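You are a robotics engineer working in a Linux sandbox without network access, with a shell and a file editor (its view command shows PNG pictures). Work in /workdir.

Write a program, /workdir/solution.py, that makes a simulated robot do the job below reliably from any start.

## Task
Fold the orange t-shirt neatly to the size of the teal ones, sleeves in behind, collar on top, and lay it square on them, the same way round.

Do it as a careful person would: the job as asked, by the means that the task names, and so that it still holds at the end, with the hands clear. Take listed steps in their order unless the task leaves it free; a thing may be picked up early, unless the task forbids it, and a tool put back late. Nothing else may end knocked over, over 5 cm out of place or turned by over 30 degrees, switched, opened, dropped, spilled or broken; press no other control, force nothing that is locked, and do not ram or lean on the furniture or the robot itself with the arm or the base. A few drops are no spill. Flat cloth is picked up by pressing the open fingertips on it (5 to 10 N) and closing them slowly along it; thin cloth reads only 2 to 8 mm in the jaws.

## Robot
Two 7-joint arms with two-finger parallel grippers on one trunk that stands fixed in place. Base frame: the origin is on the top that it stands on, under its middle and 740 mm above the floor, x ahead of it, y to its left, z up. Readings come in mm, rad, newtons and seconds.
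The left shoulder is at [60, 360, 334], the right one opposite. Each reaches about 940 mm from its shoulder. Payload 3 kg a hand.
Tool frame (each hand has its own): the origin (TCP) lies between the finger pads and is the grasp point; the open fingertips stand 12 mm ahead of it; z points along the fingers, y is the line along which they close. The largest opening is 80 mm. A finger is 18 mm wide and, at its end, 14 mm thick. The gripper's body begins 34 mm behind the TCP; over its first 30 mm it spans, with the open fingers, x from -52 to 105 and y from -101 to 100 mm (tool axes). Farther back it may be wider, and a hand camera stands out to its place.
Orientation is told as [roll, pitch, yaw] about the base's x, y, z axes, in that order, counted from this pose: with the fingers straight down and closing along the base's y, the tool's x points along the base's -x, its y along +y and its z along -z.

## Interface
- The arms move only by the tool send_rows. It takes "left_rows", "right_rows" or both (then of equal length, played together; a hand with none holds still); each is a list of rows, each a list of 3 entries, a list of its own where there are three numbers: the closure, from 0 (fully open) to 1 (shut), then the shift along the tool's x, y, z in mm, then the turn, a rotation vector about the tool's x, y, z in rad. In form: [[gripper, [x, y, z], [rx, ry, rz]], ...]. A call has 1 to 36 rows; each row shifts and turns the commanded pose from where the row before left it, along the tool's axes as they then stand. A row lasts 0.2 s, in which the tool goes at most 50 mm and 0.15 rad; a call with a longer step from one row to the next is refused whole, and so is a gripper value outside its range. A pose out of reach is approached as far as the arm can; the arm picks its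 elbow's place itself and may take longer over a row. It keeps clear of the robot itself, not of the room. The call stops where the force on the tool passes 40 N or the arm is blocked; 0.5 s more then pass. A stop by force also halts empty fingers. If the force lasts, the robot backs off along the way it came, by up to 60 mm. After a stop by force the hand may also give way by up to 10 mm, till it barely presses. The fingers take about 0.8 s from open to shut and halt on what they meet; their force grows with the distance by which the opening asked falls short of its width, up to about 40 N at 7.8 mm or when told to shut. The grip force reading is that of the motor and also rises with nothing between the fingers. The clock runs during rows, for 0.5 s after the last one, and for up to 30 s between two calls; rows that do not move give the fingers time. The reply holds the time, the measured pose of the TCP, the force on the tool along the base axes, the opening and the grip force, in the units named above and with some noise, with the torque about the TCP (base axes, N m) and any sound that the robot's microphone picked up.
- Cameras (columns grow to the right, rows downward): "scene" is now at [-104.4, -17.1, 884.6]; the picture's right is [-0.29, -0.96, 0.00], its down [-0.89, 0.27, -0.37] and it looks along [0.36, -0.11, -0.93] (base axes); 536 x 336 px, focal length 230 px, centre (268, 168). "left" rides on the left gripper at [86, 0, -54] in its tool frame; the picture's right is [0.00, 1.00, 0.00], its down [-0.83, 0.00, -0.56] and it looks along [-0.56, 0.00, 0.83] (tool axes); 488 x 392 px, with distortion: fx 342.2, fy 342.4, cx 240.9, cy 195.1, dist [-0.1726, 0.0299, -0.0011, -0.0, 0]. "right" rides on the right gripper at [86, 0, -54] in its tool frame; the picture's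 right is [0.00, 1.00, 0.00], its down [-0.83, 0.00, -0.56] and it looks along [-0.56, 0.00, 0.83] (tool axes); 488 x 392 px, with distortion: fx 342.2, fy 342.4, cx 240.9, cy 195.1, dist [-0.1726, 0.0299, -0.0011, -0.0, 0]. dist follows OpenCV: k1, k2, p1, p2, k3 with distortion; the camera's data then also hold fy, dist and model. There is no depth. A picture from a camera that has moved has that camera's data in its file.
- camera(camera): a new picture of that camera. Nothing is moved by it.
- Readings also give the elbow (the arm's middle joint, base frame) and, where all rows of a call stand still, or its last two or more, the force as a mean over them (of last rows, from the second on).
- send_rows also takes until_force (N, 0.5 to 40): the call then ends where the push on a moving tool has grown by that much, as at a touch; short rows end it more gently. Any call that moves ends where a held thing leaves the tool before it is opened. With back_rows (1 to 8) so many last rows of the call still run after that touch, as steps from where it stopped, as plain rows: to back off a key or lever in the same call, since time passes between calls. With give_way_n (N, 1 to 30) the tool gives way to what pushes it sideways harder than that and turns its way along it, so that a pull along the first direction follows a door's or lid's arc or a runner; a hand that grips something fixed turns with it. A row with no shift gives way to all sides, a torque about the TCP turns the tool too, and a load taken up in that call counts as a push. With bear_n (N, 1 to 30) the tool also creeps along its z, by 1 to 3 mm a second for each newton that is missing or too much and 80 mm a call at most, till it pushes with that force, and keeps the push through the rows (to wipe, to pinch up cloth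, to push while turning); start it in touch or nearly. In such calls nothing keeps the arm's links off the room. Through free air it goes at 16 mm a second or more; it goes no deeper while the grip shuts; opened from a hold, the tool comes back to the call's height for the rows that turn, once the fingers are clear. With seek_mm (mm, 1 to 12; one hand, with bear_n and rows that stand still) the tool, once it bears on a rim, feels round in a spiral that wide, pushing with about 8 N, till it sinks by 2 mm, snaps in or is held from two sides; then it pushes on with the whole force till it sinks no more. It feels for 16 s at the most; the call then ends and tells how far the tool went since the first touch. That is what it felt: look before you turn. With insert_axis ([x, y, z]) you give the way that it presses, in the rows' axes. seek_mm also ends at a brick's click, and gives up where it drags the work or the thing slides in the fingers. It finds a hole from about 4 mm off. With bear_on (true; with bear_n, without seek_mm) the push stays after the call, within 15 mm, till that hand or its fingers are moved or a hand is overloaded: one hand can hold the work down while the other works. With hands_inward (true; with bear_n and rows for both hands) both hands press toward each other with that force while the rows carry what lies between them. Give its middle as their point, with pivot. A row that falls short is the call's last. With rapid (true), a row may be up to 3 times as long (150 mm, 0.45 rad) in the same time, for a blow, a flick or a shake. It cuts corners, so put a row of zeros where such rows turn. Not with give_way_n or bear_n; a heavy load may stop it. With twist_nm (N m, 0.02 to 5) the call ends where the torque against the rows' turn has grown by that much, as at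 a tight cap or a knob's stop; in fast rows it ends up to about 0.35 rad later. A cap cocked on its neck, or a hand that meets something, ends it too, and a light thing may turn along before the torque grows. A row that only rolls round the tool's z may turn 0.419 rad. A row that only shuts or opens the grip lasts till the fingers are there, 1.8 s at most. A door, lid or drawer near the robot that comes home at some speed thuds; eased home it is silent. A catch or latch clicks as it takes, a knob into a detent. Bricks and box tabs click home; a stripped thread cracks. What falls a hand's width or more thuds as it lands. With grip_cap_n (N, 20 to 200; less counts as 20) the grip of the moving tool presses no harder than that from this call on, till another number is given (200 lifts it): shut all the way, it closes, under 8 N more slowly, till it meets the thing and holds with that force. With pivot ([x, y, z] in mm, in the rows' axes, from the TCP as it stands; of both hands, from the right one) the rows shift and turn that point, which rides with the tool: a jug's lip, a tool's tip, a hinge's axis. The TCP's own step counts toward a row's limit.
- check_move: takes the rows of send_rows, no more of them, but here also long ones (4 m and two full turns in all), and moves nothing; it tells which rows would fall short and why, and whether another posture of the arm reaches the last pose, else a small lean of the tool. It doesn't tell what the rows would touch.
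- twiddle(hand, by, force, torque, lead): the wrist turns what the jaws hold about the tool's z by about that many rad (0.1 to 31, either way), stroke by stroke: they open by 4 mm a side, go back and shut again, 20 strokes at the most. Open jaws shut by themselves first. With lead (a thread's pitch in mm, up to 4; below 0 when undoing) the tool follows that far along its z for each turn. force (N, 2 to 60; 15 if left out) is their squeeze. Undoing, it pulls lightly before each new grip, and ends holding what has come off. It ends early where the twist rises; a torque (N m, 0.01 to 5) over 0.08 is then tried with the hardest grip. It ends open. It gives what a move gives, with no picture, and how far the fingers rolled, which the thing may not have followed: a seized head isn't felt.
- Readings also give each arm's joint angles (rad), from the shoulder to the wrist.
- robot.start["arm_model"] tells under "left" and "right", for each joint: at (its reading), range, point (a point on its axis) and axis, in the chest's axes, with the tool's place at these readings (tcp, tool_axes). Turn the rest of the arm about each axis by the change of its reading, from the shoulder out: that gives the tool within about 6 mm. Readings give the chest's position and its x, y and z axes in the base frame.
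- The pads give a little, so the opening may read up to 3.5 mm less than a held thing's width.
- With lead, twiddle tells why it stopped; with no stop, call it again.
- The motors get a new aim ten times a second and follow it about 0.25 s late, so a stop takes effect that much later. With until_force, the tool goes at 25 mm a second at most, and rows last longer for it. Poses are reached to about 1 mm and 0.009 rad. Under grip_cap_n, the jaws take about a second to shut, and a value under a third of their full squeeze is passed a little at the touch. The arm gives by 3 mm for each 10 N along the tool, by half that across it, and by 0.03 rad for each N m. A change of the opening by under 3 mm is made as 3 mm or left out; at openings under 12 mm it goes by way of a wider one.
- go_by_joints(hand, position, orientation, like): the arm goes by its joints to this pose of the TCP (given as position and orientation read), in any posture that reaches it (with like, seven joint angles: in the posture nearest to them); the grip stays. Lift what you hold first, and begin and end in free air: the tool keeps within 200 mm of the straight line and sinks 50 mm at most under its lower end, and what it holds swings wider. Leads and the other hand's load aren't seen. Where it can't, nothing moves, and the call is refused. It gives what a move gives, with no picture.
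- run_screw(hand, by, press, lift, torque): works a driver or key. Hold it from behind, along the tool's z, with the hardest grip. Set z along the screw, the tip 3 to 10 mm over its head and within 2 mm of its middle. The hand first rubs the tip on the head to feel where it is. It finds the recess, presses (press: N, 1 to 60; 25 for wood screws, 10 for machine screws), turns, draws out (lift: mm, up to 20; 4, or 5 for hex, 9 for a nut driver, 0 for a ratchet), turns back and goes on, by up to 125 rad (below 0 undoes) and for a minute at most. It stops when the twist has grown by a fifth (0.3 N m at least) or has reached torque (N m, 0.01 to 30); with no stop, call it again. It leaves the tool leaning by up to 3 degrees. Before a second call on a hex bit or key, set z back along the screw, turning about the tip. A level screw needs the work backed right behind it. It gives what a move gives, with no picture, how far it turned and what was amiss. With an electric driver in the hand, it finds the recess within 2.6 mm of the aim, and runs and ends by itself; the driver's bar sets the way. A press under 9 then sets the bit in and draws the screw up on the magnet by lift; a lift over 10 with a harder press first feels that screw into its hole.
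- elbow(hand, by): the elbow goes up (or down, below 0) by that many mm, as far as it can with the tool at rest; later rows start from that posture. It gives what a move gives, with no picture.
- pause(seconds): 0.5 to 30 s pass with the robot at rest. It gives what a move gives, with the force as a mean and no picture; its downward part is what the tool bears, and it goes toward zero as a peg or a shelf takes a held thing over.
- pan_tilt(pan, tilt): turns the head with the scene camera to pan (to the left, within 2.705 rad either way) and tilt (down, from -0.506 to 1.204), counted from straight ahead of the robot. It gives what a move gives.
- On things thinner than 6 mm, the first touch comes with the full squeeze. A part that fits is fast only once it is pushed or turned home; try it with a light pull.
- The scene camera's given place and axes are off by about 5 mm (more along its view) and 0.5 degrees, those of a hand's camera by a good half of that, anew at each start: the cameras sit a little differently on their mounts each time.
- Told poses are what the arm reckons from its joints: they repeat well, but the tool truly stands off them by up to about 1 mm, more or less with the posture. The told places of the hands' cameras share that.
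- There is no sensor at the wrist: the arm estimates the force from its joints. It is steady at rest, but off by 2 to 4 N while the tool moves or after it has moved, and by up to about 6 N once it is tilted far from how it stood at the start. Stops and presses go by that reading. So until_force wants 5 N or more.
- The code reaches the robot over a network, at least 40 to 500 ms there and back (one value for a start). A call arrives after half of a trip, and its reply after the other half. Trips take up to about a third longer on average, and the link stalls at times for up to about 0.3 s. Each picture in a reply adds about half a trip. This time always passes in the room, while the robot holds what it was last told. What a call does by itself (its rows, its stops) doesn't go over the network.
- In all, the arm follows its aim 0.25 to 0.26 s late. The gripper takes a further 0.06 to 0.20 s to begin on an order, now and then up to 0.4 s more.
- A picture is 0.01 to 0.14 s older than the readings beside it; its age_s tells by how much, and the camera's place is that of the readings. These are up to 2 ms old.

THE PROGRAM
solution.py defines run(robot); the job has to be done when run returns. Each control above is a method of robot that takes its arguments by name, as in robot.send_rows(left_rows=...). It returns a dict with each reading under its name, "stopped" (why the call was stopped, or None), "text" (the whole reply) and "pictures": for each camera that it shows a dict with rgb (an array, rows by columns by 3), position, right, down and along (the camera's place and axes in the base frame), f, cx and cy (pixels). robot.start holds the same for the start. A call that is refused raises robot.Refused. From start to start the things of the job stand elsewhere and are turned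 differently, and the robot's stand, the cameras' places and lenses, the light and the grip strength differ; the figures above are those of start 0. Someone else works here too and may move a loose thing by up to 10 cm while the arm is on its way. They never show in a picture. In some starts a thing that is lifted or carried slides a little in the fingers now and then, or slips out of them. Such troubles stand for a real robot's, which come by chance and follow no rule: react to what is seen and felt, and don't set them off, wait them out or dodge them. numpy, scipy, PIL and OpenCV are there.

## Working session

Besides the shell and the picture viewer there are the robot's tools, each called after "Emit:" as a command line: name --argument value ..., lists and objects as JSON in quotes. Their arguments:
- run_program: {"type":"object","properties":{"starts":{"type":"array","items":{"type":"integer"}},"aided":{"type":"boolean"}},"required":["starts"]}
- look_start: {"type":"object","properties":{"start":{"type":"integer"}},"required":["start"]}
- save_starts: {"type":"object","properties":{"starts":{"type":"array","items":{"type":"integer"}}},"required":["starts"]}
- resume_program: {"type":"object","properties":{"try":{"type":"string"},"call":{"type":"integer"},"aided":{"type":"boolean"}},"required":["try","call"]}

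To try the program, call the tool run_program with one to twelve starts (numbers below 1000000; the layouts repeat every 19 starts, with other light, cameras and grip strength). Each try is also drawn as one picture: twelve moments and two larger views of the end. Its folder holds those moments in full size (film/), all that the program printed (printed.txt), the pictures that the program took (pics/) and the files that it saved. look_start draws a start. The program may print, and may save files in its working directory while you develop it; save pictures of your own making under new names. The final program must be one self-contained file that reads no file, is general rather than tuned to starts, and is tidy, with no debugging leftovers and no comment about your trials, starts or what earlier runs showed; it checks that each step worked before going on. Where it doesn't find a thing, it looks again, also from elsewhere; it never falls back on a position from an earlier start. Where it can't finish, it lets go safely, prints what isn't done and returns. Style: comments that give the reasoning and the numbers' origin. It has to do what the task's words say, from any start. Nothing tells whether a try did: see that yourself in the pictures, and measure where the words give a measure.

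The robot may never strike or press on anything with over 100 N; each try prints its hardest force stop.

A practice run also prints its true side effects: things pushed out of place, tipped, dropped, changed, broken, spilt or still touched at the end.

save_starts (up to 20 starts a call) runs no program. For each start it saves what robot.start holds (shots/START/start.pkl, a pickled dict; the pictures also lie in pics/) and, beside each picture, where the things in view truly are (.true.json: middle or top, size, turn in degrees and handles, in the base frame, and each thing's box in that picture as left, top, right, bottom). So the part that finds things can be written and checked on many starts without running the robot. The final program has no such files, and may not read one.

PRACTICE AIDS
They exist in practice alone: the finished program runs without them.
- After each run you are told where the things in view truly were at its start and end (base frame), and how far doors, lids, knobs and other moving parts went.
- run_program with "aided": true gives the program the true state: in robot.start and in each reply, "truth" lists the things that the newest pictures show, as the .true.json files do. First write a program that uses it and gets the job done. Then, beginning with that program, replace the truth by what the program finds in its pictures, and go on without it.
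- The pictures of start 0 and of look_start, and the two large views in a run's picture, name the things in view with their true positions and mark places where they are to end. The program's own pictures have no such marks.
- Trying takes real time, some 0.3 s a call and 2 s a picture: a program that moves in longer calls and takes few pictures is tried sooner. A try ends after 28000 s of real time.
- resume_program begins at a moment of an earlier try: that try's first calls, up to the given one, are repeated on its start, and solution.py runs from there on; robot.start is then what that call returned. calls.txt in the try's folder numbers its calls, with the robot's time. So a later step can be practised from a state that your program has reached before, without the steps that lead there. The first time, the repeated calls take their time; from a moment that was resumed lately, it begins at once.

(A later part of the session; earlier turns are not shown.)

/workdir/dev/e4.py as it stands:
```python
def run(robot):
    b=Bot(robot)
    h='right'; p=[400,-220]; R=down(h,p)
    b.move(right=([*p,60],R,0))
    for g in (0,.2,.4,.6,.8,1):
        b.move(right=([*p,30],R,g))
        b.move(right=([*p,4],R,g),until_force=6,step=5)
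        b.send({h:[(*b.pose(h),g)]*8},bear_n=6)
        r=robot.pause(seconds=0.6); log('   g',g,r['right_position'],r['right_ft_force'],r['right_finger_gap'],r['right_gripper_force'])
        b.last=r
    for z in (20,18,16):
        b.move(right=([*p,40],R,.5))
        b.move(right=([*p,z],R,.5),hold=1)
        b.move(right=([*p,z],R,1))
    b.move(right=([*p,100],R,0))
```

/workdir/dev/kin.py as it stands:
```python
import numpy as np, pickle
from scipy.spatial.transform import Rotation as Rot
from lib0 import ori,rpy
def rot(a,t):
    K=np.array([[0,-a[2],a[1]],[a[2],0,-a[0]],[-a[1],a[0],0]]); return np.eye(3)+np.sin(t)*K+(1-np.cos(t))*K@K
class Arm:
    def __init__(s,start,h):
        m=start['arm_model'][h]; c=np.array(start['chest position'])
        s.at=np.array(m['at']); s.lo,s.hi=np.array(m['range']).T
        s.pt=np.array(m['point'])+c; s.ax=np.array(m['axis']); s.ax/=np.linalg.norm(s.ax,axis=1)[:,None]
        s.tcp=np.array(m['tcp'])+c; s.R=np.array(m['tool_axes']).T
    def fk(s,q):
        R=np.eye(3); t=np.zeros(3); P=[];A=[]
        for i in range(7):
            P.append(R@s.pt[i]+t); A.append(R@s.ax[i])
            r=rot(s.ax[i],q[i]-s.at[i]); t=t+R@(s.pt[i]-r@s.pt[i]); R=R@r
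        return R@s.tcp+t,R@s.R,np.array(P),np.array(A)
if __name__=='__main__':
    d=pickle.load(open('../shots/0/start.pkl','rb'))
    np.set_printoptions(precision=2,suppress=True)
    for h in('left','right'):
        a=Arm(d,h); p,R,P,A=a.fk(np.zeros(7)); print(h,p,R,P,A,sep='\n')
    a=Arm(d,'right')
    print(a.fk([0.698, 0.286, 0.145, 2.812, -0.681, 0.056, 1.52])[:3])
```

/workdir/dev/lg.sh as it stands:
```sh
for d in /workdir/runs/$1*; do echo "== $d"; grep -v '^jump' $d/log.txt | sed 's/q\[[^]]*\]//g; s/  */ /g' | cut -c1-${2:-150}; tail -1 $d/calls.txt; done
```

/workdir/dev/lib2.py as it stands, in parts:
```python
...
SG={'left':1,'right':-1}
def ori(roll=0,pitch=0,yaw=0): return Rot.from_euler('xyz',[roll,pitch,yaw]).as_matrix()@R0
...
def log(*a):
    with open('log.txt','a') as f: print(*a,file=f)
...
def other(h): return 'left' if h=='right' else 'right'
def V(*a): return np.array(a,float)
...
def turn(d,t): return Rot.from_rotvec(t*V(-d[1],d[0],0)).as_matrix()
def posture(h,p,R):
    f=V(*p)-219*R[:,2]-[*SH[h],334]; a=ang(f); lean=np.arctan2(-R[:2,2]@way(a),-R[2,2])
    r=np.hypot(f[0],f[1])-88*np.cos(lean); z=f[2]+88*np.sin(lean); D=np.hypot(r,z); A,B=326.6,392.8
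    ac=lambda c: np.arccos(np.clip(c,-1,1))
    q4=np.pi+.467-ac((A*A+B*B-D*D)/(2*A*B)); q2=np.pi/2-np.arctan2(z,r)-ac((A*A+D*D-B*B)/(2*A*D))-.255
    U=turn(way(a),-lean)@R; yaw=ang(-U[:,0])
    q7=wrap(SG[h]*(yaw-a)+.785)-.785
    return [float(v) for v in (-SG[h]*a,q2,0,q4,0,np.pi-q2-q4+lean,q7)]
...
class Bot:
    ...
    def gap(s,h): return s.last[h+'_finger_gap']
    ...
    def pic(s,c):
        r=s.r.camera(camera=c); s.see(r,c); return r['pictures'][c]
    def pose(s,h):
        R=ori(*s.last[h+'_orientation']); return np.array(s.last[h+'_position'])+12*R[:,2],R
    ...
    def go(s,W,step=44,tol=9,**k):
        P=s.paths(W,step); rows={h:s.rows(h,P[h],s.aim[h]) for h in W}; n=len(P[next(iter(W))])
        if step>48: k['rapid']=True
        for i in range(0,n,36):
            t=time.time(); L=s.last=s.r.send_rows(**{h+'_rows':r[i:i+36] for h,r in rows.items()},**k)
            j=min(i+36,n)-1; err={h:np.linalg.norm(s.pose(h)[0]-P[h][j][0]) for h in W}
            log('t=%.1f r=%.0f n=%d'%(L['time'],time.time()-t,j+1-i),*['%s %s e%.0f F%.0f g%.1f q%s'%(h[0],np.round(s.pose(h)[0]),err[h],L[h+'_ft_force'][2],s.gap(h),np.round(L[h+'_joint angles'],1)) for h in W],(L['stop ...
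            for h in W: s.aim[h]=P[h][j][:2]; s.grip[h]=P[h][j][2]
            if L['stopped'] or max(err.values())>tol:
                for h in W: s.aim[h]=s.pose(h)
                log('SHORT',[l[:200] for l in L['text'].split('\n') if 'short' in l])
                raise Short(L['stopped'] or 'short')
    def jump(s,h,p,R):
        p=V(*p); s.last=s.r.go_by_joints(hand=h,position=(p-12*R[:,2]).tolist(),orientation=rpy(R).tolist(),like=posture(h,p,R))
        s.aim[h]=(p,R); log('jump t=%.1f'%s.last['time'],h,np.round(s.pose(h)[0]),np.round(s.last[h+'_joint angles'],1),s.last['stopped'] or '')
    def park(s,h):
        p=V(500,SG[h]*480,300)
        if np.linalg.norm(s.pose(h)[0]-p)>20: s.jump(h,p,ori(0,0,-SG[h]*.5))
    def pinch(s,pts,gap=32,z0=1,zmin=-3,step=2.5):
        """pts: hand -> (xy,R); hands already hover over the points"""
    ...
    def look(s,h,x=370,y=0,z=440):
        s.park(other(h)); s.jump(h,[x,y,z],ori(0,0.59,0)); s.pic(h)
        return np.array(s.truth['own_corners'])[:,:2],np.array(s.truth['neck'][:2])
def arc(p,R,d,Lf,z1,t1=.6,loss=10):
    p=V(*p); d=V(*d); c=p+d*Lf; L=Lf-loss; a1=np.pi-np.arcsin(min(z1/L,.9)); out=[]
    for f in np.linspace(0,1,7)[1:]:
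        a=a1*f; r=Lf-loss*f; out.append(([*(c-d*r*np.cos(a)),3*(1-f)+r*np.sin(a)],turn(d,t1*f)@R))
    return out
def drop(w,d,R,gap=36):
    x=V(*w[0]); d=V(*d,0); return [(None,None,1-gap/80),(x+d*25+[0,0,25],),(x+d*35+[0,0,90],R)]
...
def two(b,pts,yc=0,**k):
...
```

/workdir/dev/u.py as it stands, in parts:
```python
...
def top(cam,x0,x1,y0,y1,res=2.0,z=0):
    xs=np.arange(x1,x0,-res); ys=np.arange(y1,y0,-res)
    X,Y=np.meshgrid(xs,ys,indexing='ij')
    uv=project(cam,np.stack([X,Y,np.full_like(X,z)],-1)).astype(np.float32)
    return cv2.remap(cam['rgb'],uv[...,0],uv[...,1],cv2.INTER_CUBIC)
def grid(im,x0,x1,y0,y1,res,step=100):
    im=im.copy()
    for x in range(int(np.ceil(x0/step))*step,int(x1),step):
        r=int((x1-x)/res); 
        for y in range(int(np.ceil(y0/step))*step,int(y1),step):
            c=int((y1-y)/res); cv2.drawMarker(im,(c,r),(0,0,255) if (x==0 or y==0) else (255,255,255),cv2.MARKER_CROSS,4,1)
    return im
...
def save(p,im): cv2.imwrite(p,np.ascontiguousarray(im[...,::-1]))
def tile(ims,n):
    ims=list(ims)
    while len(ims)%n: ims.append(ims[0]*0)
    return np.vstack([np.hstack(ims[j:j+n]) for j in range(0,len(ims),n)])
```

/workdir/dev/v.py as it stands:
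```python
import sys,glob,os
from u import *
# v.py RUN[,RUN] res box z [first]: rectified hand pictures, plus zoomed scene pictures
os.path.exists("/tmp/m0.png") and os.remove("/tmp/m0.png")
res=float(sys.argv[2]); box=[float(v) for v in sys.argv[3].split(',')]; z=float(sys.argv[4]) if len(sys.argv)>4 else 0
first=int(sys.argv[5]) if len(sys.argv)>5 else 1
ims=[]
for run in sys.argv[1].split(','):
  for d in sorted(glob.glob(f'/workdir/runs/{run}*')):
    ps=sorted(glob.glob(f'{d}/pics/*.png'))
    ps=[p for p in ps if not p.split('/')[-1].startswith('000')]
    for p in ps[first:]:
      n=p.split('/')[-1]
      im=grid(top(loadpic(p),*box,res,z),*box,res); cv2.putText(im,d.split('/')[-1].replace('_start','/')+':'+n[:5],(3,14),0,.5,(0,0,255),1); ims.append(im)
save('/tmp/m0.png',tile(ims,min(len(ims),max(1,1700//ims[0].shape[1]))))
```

```bash
cd /workdir; cat > dev/e22.py <<'E'
def lag(z,L,mu=.3):
    s=np.linspace(1,L,400); a=mu*s; i=np.argmin(abs(s+np.sqrt(z*z+2*a*z)-L))
    return s[i]+a[i]*np.arccosh(1+z/a[i])
def flip(b,h,p,yc,u0,z1,loss):
    sg=np.sign(p[1]-yc); d=(0,-sg); R=ori()
    b.park(other(h)); b.jump(h,[*p,110],R); b.pinch({h:(p,R)})
    W=arc(p,R,d,abs(p[1]-yc)-u0,z1,.65,loss)
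    b.go({h:W+drop(W[-1],d,R)},step=35)
def job(robot):
    b=Bot(robot); E=487; P=E-15; L=440
    z=min(range(100,430,5),key=lambda z:abs(175+lag(z,L)-P)); log('z',z)
    two(b,[(560,148,330),(430,148,300),(300,148,z+10),(175,148,z),(215,148,170),(260,148,105,.3),(200,148,60,.5),(150,148,26,.6)],step=36)
    b.go({h:[(None,None,.6),(b.aim[h][0]+[-5,SG[h]*25,25],),(b.aim[h][0]+[60,SG[h]*30,110],)] for h in SG},tol=40)
    for sg in (-1,1):
        h='left' if sg<0 else 'right'
        cs,nk=b.look(h,x=390); yc=(cs[0][1]+cs[1][1])/2 if sg<0 else yc
        c=max(cs[:2],key=lambda c:c[1]*sg)
        flip(b,h,c+[4,-sg*4],yc,84,30,10)
        cs,nk=b.look(h,x=390)
        c=max(cs[2:],key=lambda c:c[1]*sg)
        flip(b,h,c+[-30,-sg*26],nk[1],84,42,14)
    b.look(h,x=390)
E
cat dev/lib2.py dev/e22.py > solution.py; cat runs/033_start13/calls.txt | tail -22
```

```text
23 72.6 s send_rows
24 75.3 s send_rows
25 75.5 s camera
26 78.3 s go_by_joints
27 79.5 s send_rows
28 80.8 s send_rows
29 86.4 s send_rows
30 93.6 s send_rows
31 95.7 s go_by_joints
32 98.5 s go_by_joints
33 98.6 s camera
34 101.5 s go_by_joints
35 103.7 s go_by_joints
36 106.6 s go_by_joints
37 108.6 s send_rows
38 109.9 s send_rows
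39 111.5 s send_rows
40 115.9 s send_rows
41 116.0 s camera
42 121.2 s send_rows
43 122.6 s send_rows
44 122.8 s camera
```

Emit:
resume_program --try "033_start13" --call 41 --aided true

```text
start 13: the program ran to its end; ended at 182 s after 26 calls; force stops 0; side effects: kite tee is still touched; picture: runs/037_start13/film.png
truly, at the start (base frame, mm): orange t-shirt middle [288.0, 42.0, 22.0], its own corners (two of the hem, then the upper outer ends) [[326.0, 82.0, 3.0], [286.0, 35.0, 2.0], [234.0, 87.0, 1.0], [371.0, -49.0, 2.0]], the middle of its top edge [258.0, -8.0, 2.0], 22% lying open; folded teal t-shirt middle [300.0, 484.0, 31.0], turned 68.0 degrees; folded teal t-shirt middle [290.0, 480.0, 10.0], turned 66.0 degrees
truly, at the end (base frame, mm): orange t-shirt middle [282.0, -4.0, 8.0], its own corners (two of the hem, then the upper outer ends) [[128.0, 81.0, 34.0], [96.0, -67.0, 23.0], [392.0, -110.0, 33.0], [395.0, 128.0, 16.0]], the middle of its top edge [456.0, -13.0, 2.0], 68% lying open; folded teal t-shirt middle [300.0, 484.0, 31.0], turned 68.0 degrees; folded teal t-shirt middle [290.0, 480.0, 10.0], turned 66.0 degrees
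```

```bash
cd /workdir/dev; sh lg.sh 037; python v.py 037 1.6 0,560,-320,320 0 0
```

```text
== /workdir/runs/037_start13
z 215
t=123.7 r=38 n=31 l [150. 147. 27.] e2 F-2 g1.6 r [ 150. -148. 26.] e0 F-1 g1.3 
t=125.8 r=10 n=5 l [210. 178. 136.] e0 F-2 g31.6 r [ 210. -179. 136.] e1 F1 g32.3 
pic left [[143, 153, 10], [141, -128, 12], [394, -163, 19], [395, 128, 16]] [456.0, -13.0, 2.0] 0.72 29.0
t=135.4 r=2 n=3 l [ 145. -124. 14.] e0 F1 g31.6 
t=136.7 r=6 n=3 l [ 145. -125. 3.] e2 F9 g31.6 
t=142.3 r=26 n=1 l [ 146. -125. 3.] e3 F6 g3.1 
t=148.9 r=42 n=14 l [145. -7. 116.] e4 F-1 g35.9 
pic left [[125, 145, 9], [105, -56, 22], [394, -163, 19], [395, 128, 16]] [456.0, -13.0, 2.0] 0.73 32.0
t=157.5 r=3 n=3 l [ 364. -137. 14.] e0 F0 g32.9 
t=159.3 r=12 n=3 l [ 365. -138. 4.] e4 F6 g31.6 
t=161.3 r=16 n=1 l [ 365. -139. 4.] e4 F7 g2.2 
t=165.2 r=19 n=14 l [363. -51. 114.] e1 F-0 g36.1 
pic right [[126, 145, 9], [105, -63, 22], [393, -110, 33], [395, 128, 16]] [456.0, -13.0, 2.0] 0.68 42.0
t=175.4 r=3 n=3 r [130. 142. 14.] e1 F0 g32.3 
t=176.7 r=5 n=3 r [130. 141. 2.] e1 F4 g32.3 
t=177.9 r=6 n=1 r [130. 141. 2.] e2 F2 g2.8 
t=181.2 r=18 n=14 r [131. 83. 31.] e97 F-1 g2.6 
SHORT ["right hand out of reach, approached as far as the arm can: row 6 (row 6: the arm would meet the robot's body; short by 5.0 mm and 0.035 rad)"]
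ABORT short
67 181.3 s camera
```

View /tmp/m0.png

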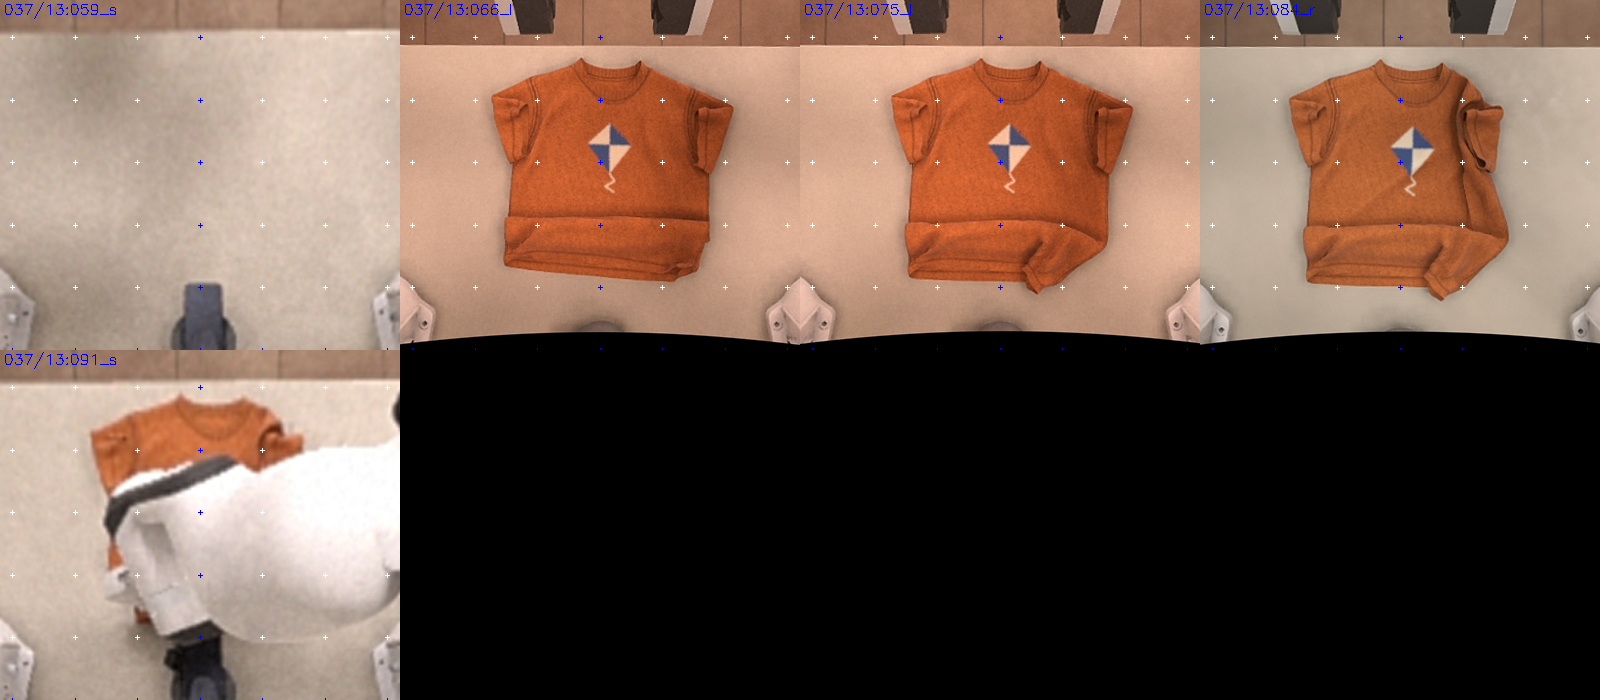

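```bash
cd /workdir; sed -n 41,48p runs/037_start13/calls.txt; cat > dev/e23.py <<'E'
def flip(b,h,p,yc,u0,z1,loss):
    sg=np.sign(p[1]-yc); d=(0,-sg); R=ori()
    b.park(other(h)); b.jump(h,[*p,110],R); b.pinch({h:(p,R)},gap=50)
    W=arc(p,R,d,abs(p[1]-yc)-u0,z1,.65,loss)
    b.go({h:W+drop(W[-1],d,R)},step=35)
def job(robot):
    b=Bot(robot); yc=-17
    flip(b,'left',V(345,-192),yc,72,36,12)
    flip(b,'right',V(355,148),yc,72,36,12)
    b.look('right',x=390)
E
cat dev/lib2.py dev/e23.py > solution.py
```

```text
41 116.0 s camera
42 123.7 s send_rows
43 125.8 s send_rows
44 127.8 s go_by_joints
45 131.3 s go_by_joints
46 131.5 s camera
47 134.2 s go_by_joints
48 135.4 s send_rows
```

Emit:
resume_program --try "037_start13" --call 43 --aided true

```text
start 13: the program ran to its end; ended at 159 s after 14 calls; force stops 0; side effects: none; picture: runs/038_start13/film.png
truly, at the start (base frame, mm): orange t-shirt middle [288.0, 42.0, 22.0], its own corners (two of the hem, then the upper outer ends) [[326.0, 82.0, 3.0], [286.0, 35.0, 2.0], [234.0, 87.0, 1.0], [371.0, -49.0, 2.0]], the middle of its top edge [258.0, -8.0, 2.0], 22% lying open; folded teal t-shirt middle [300.0, 484.0, 31.0], turned 68.0 degrees; folded teal t-shirt middle [290.0, 480.0, 10.0], turned 66.0 degrees
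truly, at the end (base frame, mm): orange t-shirt middle [295.0, -7.0, 13.0], its own corners (two of the hem, then the upper outer ends) [[158.0, 154.0, 9.0], [158.0, -127.0, 12.0], [396.0, 25.0, 14.0], [391.0, -36.0, 23.0]], the middle of its top edge [457.0, -8.0, 2.0], 47% lying open; folded teal t-shirt middle [300.0, 484.0, 31.0], turned 68.0 degrees; folded teal t-shirt middle [290.0, 480.0, 10.0], turned 66.0 degrees
```

```bash
cd /workdir/dev; sh lg.sh 038; python v.py 038 1 0,560,-320,320 0 0
```

```text
== /workdir/runs/038_start13
t=133.1 r=3 n=3 l [ 346. -193. 15.] e1 F1 g49.6 
t=134.3 r=6 n=3 l [ 346. -193. 4.] e3 F8 g49.8 
t=135.5 r=8 n=1 l [ 346. -193. 4.] e4 F9 g3.6 
t=140.8 r=25 n=20 l [345. 30. 127.] e1 F-1 g35.5 
t=148.4 r=3 n=3 r [355. 148. 14.] e1 F-0 g50.3 
t=149.7 r=7 n=3 r [355. 148. 4.] e3 F6 g50.3 
t=151.1 r=9 n=1 r [356. 148. 4.] e3 F6 g4.1 
t=156.2 r=35 n=20 r [355. -53. 127.] e1 F-0 g35.9 
pic right [[158, 154, 9], [158, -127, 12], [396, 25, 14], [391, -36, 23]] [457.0, -8.0, 2.0] 0.47 57.0
57 159.1 s camera
```

View /tmp/m0.png

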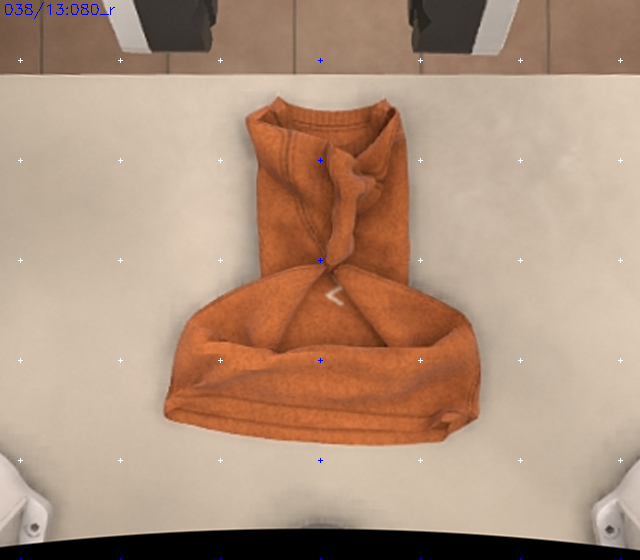

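```bash
cd /workdir; cat > dev/e24.py <<'E'
def job(robot):
    b=Bot(robot); yc=-8; w=64
    b.park('right')
    R={h:turn((0,sg),.2)@ori(0,0,-sg*np.pi/2) for h,sg in SG.items()}; P={h:V(436,yc+sg*w) for h,sg in SG.items()}
    for h in SG: b.jump(h,[400,yc+SG[h]*150,200],R[h])
    b.go({h:[([*P[h],90],)] for h in SG})
    b.pinch({h:(P[h],R[h]) for h in SG},gap=56)
    def two(pts,**k): b.go({h:[([x,yc+sg*w,z],turn((1,0),t)@R[h]) for x,z,t in pts] for h,sg in SG.items()},**k)
    xh=190
    two([(430,60,0),(350,250,0),(280,450,0),(xh-30,450,0)],step=36); b.pic('scene')
    two([(xh-20,420,0),(xh+60,350,0),(xh+200,240,0),(xh+310,150,0)],step=30); b.pic('scene'); b.pic('left')
    two([(xh+250,175,0),(xh+160,170,0),(xh+95,125,0),(xh+62,70,-.15),(xh+50,40,-.25)],step=30)
    b.go({h:[(None,None,.45),(b.aim[h][0]+[-25,0,25],),(b.aim[h][0]+[-25,SG[h]*30,110],R[h])] for h in SG},tol=30)
    b.look('right',x=390)
E
cat dev/lib2.py dev/e24.py > solution.py
```

```text
(no output)
```

Emit:
resume_program --try "038_start13" --call 57 --aided true

```text
start 13: the program ran to its end; ended at 184 s after 9 calls; force stops 0; side effects: kite tee is still touched; pressed on back wall with the arm or base; picture: runs/039_start13/film.png
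truly, at the start (base frame, mm): orange t-shirt middle [288.0, 42.0, 22.0], its own corners (two of the hem, then the upper outer ends) [[326.0, 82.0, 3.0], [286.0, 35.0, 2.0], [234.0, 87.0, 1.0], [371.0, -49.0, 2.0]], the middle of its top edge [258.0, -8.0, 2.0], 22% lying open; folded teal t-shirt middle [300.0, 484.0, 31.0], turned 68.0 degrees; folded teal t-shirt middle [290.0, 480.0, 10.0], turned 66.0 degrees
truly, at the end (base frame, mm): orange t-shirt middle [206.0, -8.0, 289.0], its own corners (two of the hem, then the upper outer ends) [[172.0, 77.0, 78.0], [212.0, -29.0, 64.0], [182.0, -93.0, 319.0], [220.0, -6.0, 350.0]], the middle of its top edge [231.0, -3.0, 451.0], 7% lying open
```

```bash
cd /workdir/dev; sh lg.sh 039; python v.py 039 1.3 0,560,-260,260 0 0
```

```text
== /workdir/runs/039_start13
t=169.1 r=3 n=4 l [436. 56. 90.] e0 F0 g35.5 r [436. -72. 90.] e0 F0 g35.9 
t=170.7 r=5 n=3 l [436. 56. 16.] e0 F0 g55.4 r [436. -72. 16.] e0 F-1 g55.9 
t=171.9 r=10 n=3 l [436. 56. 5.] e2 F5 g55.6 r [436. -72. 4.] e1 F4 g56.0 
t=177.6 r=35 n=1 l [436. 55. 5.] e2 F5 g7.2 r [437. -72. 4.] e2 F5 g4.1 
t=184.0 r=45 n=18 l [216. 56. 448.] e56 F-0 g6.7 r [213. -73. 449.] e53 F-2 g4.0 stopped in row 18 (left hand): the arm was blocked (upper arm on some
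SHORT []
ABORT stopped in row 18 (left hand): the arm was blocked (upper arm on something outside); the commanded pose is now the measured one
66 184.2 s camera
```

View /tmp/m0.png

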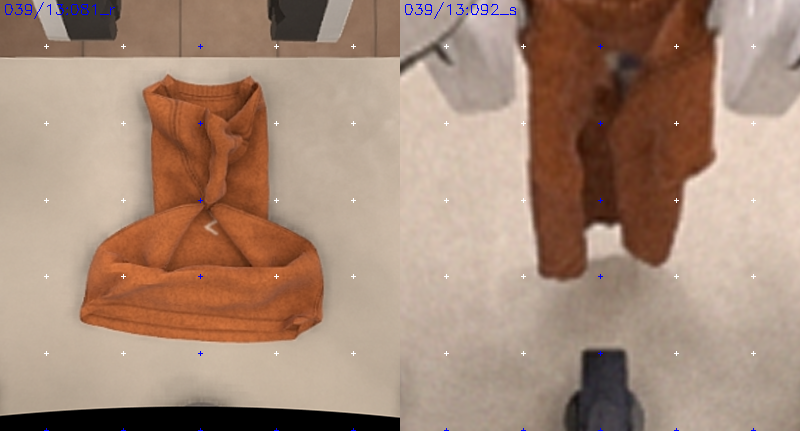

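```bash
cd /workdir/dev; tail -4 ../runs/039_start13/log.txt; cat ../runs/039_start13/calls.txt | tail -9; python - <<'E'
from lib2 import *
from kin import Arm
import pickle
d=pickle.load(open('../shots/13/start.pkl','rb')); A=Arm(d,'left')
np.set_printoptions(precision=2,suppress=True)
for x,z in ((216,448),(160,450),(160,230),(130,430),(100,430),(130,230),(175,215)):
  for y in (56,76,148):
    o=[]
    for t in (0,.3,.5,.7):
        R=turn((1,0),t)@turn((0,1),.2*(y<60))@ori(0,0,-np.pi/2)
        q=posture('left',[x,y,z],R); p,_,P,_=A.fk(q); o.append('q2 %.2f q4 %.2f q6 %.2f el %s'%(q[1],q[3],q[5],np.round(P[3][[0,2]])))
    print(x,y,z,*o,sep=' | ')
print(A.lo,A.hi)
E
```

```text
t=177.6 r=35 n=1 l [436.  55.   5.] e2 F5 g7.2 q[ 0.3  0.5  0.4  2.5  0.   0.1 -1. ] r [437. -72.   4.] e2 F5 g4.1 q[ 0.7  0.5  0.1  2.4  0.9  0.2 -1.7] 
t=184.0 r=45 n=18 l [216.  56. 448.] e56 F-0 g6.7 q[ 0.4 -0.9  0.4  2.5  0.5  1.4 -0.9] r [213. -73. 449.] e53 F-2 g4.0 q[ 0.9 -0.9  0.1  2.5  0.2  1.3 -0.7] stopped in row 18 (left hand): the arm was blocked (upper arm on somet
SHORT []
ABORT stopped in row 18 (left hand): the arm was blocked (upper arm on something outside); the commanded pose is now the measured one
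58 162.0 s go_by_joints
59 164.4 s go_by_joints
60 166.7 s go_by_joints
61 169.1 s send_rows
62 170.7 s send_rows
63 171.9 s send_rows
64 177.6 s send_rows
65 184.0 s send_rows
66 184.2 s camera
216 | 56 | 448 | q2 -0.82 q4 2.51 q6 1.28 el [-29. 610.] | q2 -0.70 q4 2.41 q6 1.46 el [-30. 630.] | q2 -0.60 q4 2.35 q6 1.61 el [-18. 641.] | q2 -0.50 q4 2.29 q6 1.78 el [  0. 651.]
216 | 76 | 448 | q2 -0.75 q4 2.41 q6 1.47 el [-14. 622.] | q2 -0.62 q4 2.32 q6 1.64 el [-12. 639.] | q2 -0.53 q4 2.26 q6 1.77 el [ -0. 648.] | q2 -0.43 q4 2.20 q6 1.92 el [ 19. 656.]
216 | 148 | 448 | q2 -0.95 q4 2.52 q6 1.57 el [-64. 585.] | q2 -0.79 q4 2.42 q6 1.74 el [-61. 614.] | q2 -0.68 q4 2.35 q6 1.87 el [-45. 631.] | q2 -0.57 q4 2.30 q6 2.01 el [-21. 645.]
160 | 56 | 450 | q2 -0.90 q4 2.55 q6 1.31 el [-10. 595.] | q2 -0.81 q4 2.48 q6 1.45 el [-31. 612.] | q2 -0.73 q4 2.44 q6 1.58 el [-31. 625.] | q2 -0.64 q4 2.40 q6 1.74 el [-22. 637.]
160 | 76 | 450 | q2 -0.82 q4 2.45 q6 1.51 el [  2. 610.] | q2 -0.73 q4 2.39 q6 1.63 el [-15. 625.] | q2 -0.65 q4 2.35 q6 1.75 el [-13. 636.] | q2 -0.56 q4 2.31 q6 1.89 el [ -3. 646.]
160 | 148 | 450 | q2 -1.05 q4 2.56 q6 1.63 el [-39. 564.] | q2 -0.92 q4 2.49 q6 1.76 el [-64. 591.] | q2 -0.82 q4 2.44 q6 1.88 el [-62. 610.] | q2 -0.71 q4 2.40 q6 2.02 el [-48. 627.]
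160 | 56 | 230 | q2 -0.72 q4 3.03 q6 0.65 el [  7. 626.] | q2 -0.61 q4 2.95 q6 0.79 el [ -1. 640.] | q2 -0.51 q4 2.88 q6 0.92 el [  9. 650.] | q2 -0.40 q4 2.81 q6 1.08 el [ 29. 657.]
160 | 76 | 230 | q2 -0.68 q4 2.95 q6 0.88 el [ 15. 632.] | q2 -0.57 q4 2.86 q6 1.00 el [  9. 644.] | q2 -0.47 q4 2.80 q6 1.12 el [ 20. 653.] | q2 -0.35 q4 2.72 q6 1.26 el [ 40. 659.]
160 | 148 | 230 | q2 -1.03 q4 3.12 q6 1.05 el [-37. 568.] | q2 -0.84 q4 3.02 q6 1.15 el [-51. 606.] | q2 -0.69 q4 2.94 q6 1.26 el [-36. 630.] | q2 -0.53 q4 2.86 q6 1.38 el [ -7. 648.]
130 | 56 | 430 | q2 -0.94 q4 2.62 q6 1.27 el [  6. 587.] | q2 -0.86 q4 2.57 q6 1.39 el [-25. 602.] | q2 -0.79 q4 2.54 q6 1.50 el [-33. 615.] | q2 -0.71 q4 2.51 q6 1.65 el [-29. 628.]
130 | 76 | 430 | q2 -0.86 q4 2.52 q6 1.48 el [ 16. 603.] | q2 -0.78 q4 2.48 q6 1.58 el [-10. 616.] | q2 -0.71 q4 2.44 q6 1.69 el [-15. 628.] | q2 -0.62 q4 2.41 q6 1.82 el [-10. 639.]
130 | 148 | 430 | q2 -1.10 q4 2.63 q6 1.61 el [-17. 550.] | q2 -1.00 q4 2.58 q6 1.72 el [-58. 575.] | q2 -0.90 q4 2.54 q6 1.84 el [-65. 595.] | q2 -0.80 q4 2.51 q6 1.97 el [-59. 614.]
100 | 56 | 430 | q2 -0.96 q4 2.63 q6 1.28 el [ 28. 582.] | q2 -0.91 q4 2.60 q6 1.36 el [-13. 593.] | q2 -0.85 q4 2.58 q6 1.47 el [-28. 605.] | q2 -0.78 q4 2.56 q6 1.61 el [-32. 617.]
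100 | 76 | 430 | q2 -0.88 q4 2.53 q6 1.49 el [ 33. 599.] | q2 -0.82 q4 2.51 q6 1.57 el [ -1. 609.] | q2 -0.76 q4 2.48 q6 1.66 el [-12. 620.] | q2 -0.68 q4 2.46 q6 1.79 el [-13. 631.]
100 | 148 | 430 | q2 -1.13 q4 2.64 q6 1.63 el [ 13. 544.] | q2 -1.05 q4 2.61 q6 1.72 el [-43. 563.] | q2 -0.97 q4 2.58 q6 1.83 el [-61. 581.] | q2 -0.87 q4 2.55 q6 1.96 el [-63. 600.]
130 | 56 | 230 | q2 -0.77 q4 3.06 q6 0.66 el [ 19. 619.] | q2 -0.67 q4 2.99 q6 0.77 el [ -0. 633.] | q2 -0.58 q4 2.94 q6 0.89 el [  3. 644.] | q2 -0.46 q4 2.88 q6 1.03 el [ 18. 654.]
130 | 76 | 230 | q2 -0.72 q4 2.97 q6 0.89 el [ 25. 626.] | q2 -0.62 q4 2.91 q6 0.99 el [  9. 639.] | q2 -0.53 q4 2.85 q6 1.10 el [ 14. 649.] | q2 -0.41 q4 2.79 q6 1.23 el [ 30. 657.]
130 | 148 | 230 | q2 -1.10 q4 3.14 q6 1.10 el [-17. 551.] | q2 -0.93 q4 3.07 q6 1.17 el [-50. 589.] | q2 -0.78 q4 3.00 q6 1.26 el [-45. 616.] | q2 -0.62 q4 2.93 q6 1.37 el [-22. 639.]
175 | 56 | 215 | q2 -0.65 q4 3.03 q6 0.58 el [  9. 635.] | q2 -0.54 q4 2.94 q6 0.74 el [  8. 647.] | q2 -0.44 q4 2.87 q6 0.88 el [ 21. 655.] | q2 -0.33 q4 2.79 q6 1.05 el [ 44. 660.]
175 | 76 | 215 | q2 -0.62 q4 2.95 q6 0.81 el [ 16. 639.] | q2 -0.51 q4 2.86 q6 0.95 el [ 16. 650.] | q2 -0.40 q4 2.79 q6 1.08 el [ 30. 657.] | q2 -0.28 q4 2.71 q6 1.23 el [ 54. 660.]
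175 | 148 | 215 | q2 -0.95 q4 3.13 q6 0.97 el [-40. 584.] | q2 -0.76 q4 3.01 q6 1.09 el [-42. 620.] | q2 -0.61 q4 2.93 q6 1.20 el [-22. 640.] | q2 -0.45 q4 2.84 q6 1.33 el [ 11. 654.]
[-2.86 -1.73 -2.86  0.1  -2.86 -0.58 -3.65] [2.86 1.73 2.86 3.04 2.86 3.12 2.08]
```

```bash
cd /workdir; python - <<'E'
s=open('dev/lib2.py').read()
s=s.replace("""'%s %s e%.0f F%.0f g%.1f q%s'%(h[0],np.round(s.pose(h)[0]),err[h],L[h+'_ft_force'][2],s.gap(h),""","""'%s %s e%.0f F%.0f g%.1f u%.0f q%s'%(h[0],np.round(s.pose(h)[0]),err[h],L[h+'_ft_force'][2],s.gap(h),-10+316*np.sin(L[h+'_joint angles'][1])*np.cos(L[h+'_joint angles'][0]),""")
open('dev/lib2.py','w').write(s)
E
cat > dev/e25.py <<'E'
def job(robot):
    b=Bot(robot); yc=-8; w=64
    R={h:turn((0,sg),.2)@ori(0,0,-sg*np.pi/2) for h,sg in SG.items()}
    def two(pts,**k): b.go({h:[([x,yc+sg*w,z],turn((1,0),t)@R[h]) for x,z,t in pts] for h,sg in SG.items()},**k)
    xh=270
    two([(430,60,0),(380,250,0),(330,450,0),(xh,440,0)],step=36); b.pic('scene')
    two([(xh+10,410,0),(xh+70,350,0),(xh+200,240,0),(xh+310,150,0)],step=30); b.pic('scene'); b.pic('left')
    two([(xh+250,175,0),(xh+160,170,0),(xh+95,125,0),(xh+62,70,-.15),(xh+50,40,-.25)],step=30)
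    b.go({h:[(None,None,.45),(b.aim[h][0]+[-25,0,25],),(b.aim[h][0]+[-25,SG[h]*30,110],R[h])] for h in SG},tol=30)
    b.look('right',x=430)
E
cat dev/lib2.py dev/e25.py > solution.py
```

```text
(no output)
```

Emit:
resume_program --try "039_start13" --call 64 --aided true

```text
start 13: the program ran to its end; ended at 203 s after 10 calls; force stops 0; side effects: none; picture: runs/040_start13/film.png
truly, at the start (base frame, mm): orange t-shirt middle [288.0, 42.0, 22.0], its own corners (two of the hem, then the upper outer ends) [[326.0, 82.0, 3.0], [286.0, 35.0, 2.0], [234.0, 87.0, 1.0], [371.0, -49.0, 2.0]], the middle of its top edge [258.0, -8.0, 2.0], 22% lying open; folded teal t-shirt middle [300.0, 484.0, 31.0], turned 68.0 degrees; folded teal t-shirt middle [290.0, 480.0, 10.0], turned 66.0 degrees
truly, at the end (base frame, mm): orange t-shirt middle [374.0, -10.0, 19.0], its own corners (two of the hem, then the upper outer ends) [[277.0, 67.0, 2.0], [271.0, -35.0, 10.0], [368.0, -75.0, 12.0], [354.0, -6.0, 21.0]], the middle of its top edge [342.0, -4.0, 47.0], 22% lying open; folded teal t-shirt middle [300.0, 484.0, 31.0], turned 68.0 degrees; folded teal t-shirt middle [290.0, 480.0, 10.0], turned 66.0 degrees
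```

```bash
cd /workdir/dev; sh lg.sh 040; python v.py 040 1.3 60,620,-220,220 0 1
```

```text
== /workdir/runs/040_start13
t=181.4 r=37 n=16 l [269. 55. 437.] e4 F-0 g6.7 u-237 r [271. -71. 439.] e2 F1 g4.0 u-151 
pic scene [[188, 70, 73], [239, -21, 55], [230, -97, 314], [251, -19, 350]] [288.0, -2.0, 439.0] 0.09 465.0
t=185.5 r=28 n=16 l [580. 57. 148.] e2 F0 g6.7 u113 r [581. -72. 148.] e3 F0 g4.0 u75 
pic scene [[275, 61, 2], [271, -35, 10], [503, -98, 42], [530, -22, 72]] [597.0, -2.0, 149.0] 0.33 174.0
pic left [[275, 61, 2], [271, -35, 10], [503, -98, 42], [530, -22, 72]] [597.0, -2.0, 149.0] 0.33 174.0
t=189.9 r=35 n=15 l [320. 56. 38.] e2 F0 g6.7 u45 r [319. -72. 39.] e1 F0 g3.8 u7 
t=193.1 r=23 n=5 l [295. 86. 148.] e2 F-0 g43.7 u-51 r [ 296. -101. 149.] e1 F-1 g43.9 u103 
pic right [[277, 67, 2], [271, -35, 10], [368, -75, 12], [354, -6, 21]] [342.0, -4.0, 47.0] 0.22 70.0
74 202.4 s camera
```

View /tmp/m0.png

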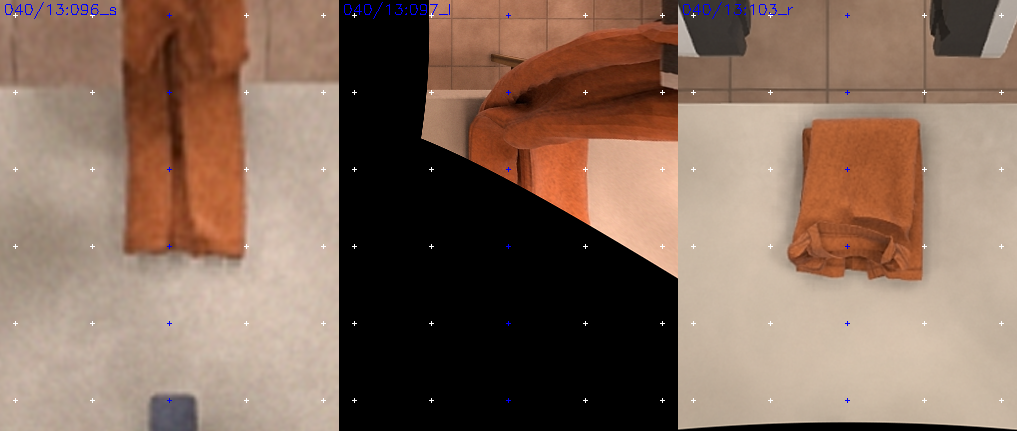

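```bash
cd /workdir/dev; python - <<'E'
from u import *
ims=[]
for i in range(19):
    d=pickle.load(open(f'../shots/{i}/start.pkl','rb')); c=d['pictures']['scene']
    box=(-150,750,-750,800)
    im=grid(top(c,*box,4.6,0),*box,4.6); cv2.putText(im,str(i),(3,16),0,.6,(0,0,255),2); ims.append(im)
    if i==0: print({k:v for k,v in d.items() if k not in('pictures','arm_model','text')}); print({k:v for k,v in c.items() if k!='rgb'}); print({k:v for k,v in d['pictures']['left'].items() if k!='rgb'})
    print(i,np.round(d['left_position']),np.round(d['right_position']),d['head pan, tilt'],c['f'])
save('/tmp/m0.png',tile(ims,5))
E
```

```text
{'stopped': None, 'time': 0.0, 'left_position': [670.9, 159.0, 268.2], 'left_orientation': [-0.002, -0.002, 0.001], 'left_ft_force': [0.0, 0.0, 0.0], 'left_wrist_torque': [0.0, 0.0, 0.0], 'left_finger_gap': 79.9, 'left_gripper_force': 0.1, 'left_joint angles': [0.248, 0.342, 0.079, 1.775, -0.03, 1.025, 0.339], 'left_elbow': [236.0, 308.8, 603.7], 'right_position': [600.9, -298.3, 353.3], 'right_orientation': [0.0, 0.0, 0.0], 'right_ft_force': [0.0, 0.0, 0.0], 'right_wrist_torque': [0.0, 0.0, 0.0], 'right_finger_gap': 79.9, 'right_gripper_force': 0.1, 'right_joint angles': [0.07, -0.026, 0.044, 2.044, 0.0, 1.122, 0.113], 'right_elbow': [134.1, -351.1, 652.0], 'chest position': [0.1, -0.1, 333.9], 'chest axes': [[1.0, 0.0, 0.0], [0.0, 1.0, 0.0], [0.0, 0.0, 1.0]], 'head pan, tilt': [-0.298, 1.189]}
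{'position': array([-104.4,  -17.1,  884.6]), 'right': array([-0.2937, -0.9559,  0.    ]), 'down': array([-0.8868,  0.2724, -0.3733]), 'along': array([ 0.3568, -0.1096, -0.9277]), 'f': 230.1, 'cx': 268.0, 'cy': 168.0, 'age_s': 0.032}
{'position': array([584.4, 160.2, 322.1]), 'right': array([-2.e-04,  1.e+00, -1.e-03]), 'down': array([8.259e-01, 8.000e-04, 5.638e-01]), 'along': array([ 5.638e-01, -8.000e-04, -8.259e-01]), 'f': 342.2, 'cx': 240.9, 'cy': 195.1, 'fy': 342.4, 'dist': array([-0.1726,  0.0299, -0.0011, -0.    ,  0.    ]), 'model': 'radial', 'age_s': 0.039}
0 [671. 159. 268.] [ 601. -298.  353.] [-0.298, 1.189] 230.1
1 [428. 319. 336.] [555. -70. 299.] [-0.433, 1.086] 262.3
2 [514. 324. 347.] [524. -86. 259.] [0.188, 1.131] 237.7
3 [448. 335. 309.] [596. -99. 314.] [-0.363, 1.201] 246.4
4 [339. 506. 256.] [557. 102. 336.] [0.059, 1.171] 201.5
5 [680. 150. 336.] [ 518. -294.  313.] [-0.098, 1.21] 253.0
6 [538. 250. 284.] [ 504. -175.  302.] [-0.07, 1.22] 216.3
7 [422. 536. 362.] [652.  32. 276.] [0.389, 1.038] 227.7
8 [545. 403. 313.] [ 516. -152.  282.] [-0.042, 1.093] 277.2
9 [524.  82. 339.] [ 489. -304.  280.] [0.003, 1.162] 238.1
10 [463. 487. 308.] [552.  93. 350.] [0.264, 1.143] 241.2
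11 [489. 273. 264.] [ 607. -230.  323.] [0.579, 1.021] 217.3
12 [637. -13. 340.] [ 342. -398.  318.] [-0.873, 1.201] 246.5
13 [560. 370. 260.] [573. -75. 341.] [0.393, 1.183] 201.7
14 [361. 560. 312.] [484.  33. 300.] [0.841, 1.201] 270.5
15 [334. 495. 279.] [485.  24. 340.] [0.422, 1.197] 226.0
16 [551. 340. 278.] [ 654. -114.  310.] [-0.077, 1.208] 247.0
17 [335. 483. 302.] [644.   1. 344.] [0.152, 1.164] 232.7
18 [576. 245. 302.] [ 658. -222.  291.] [0.604, 1.201] 229.6
```

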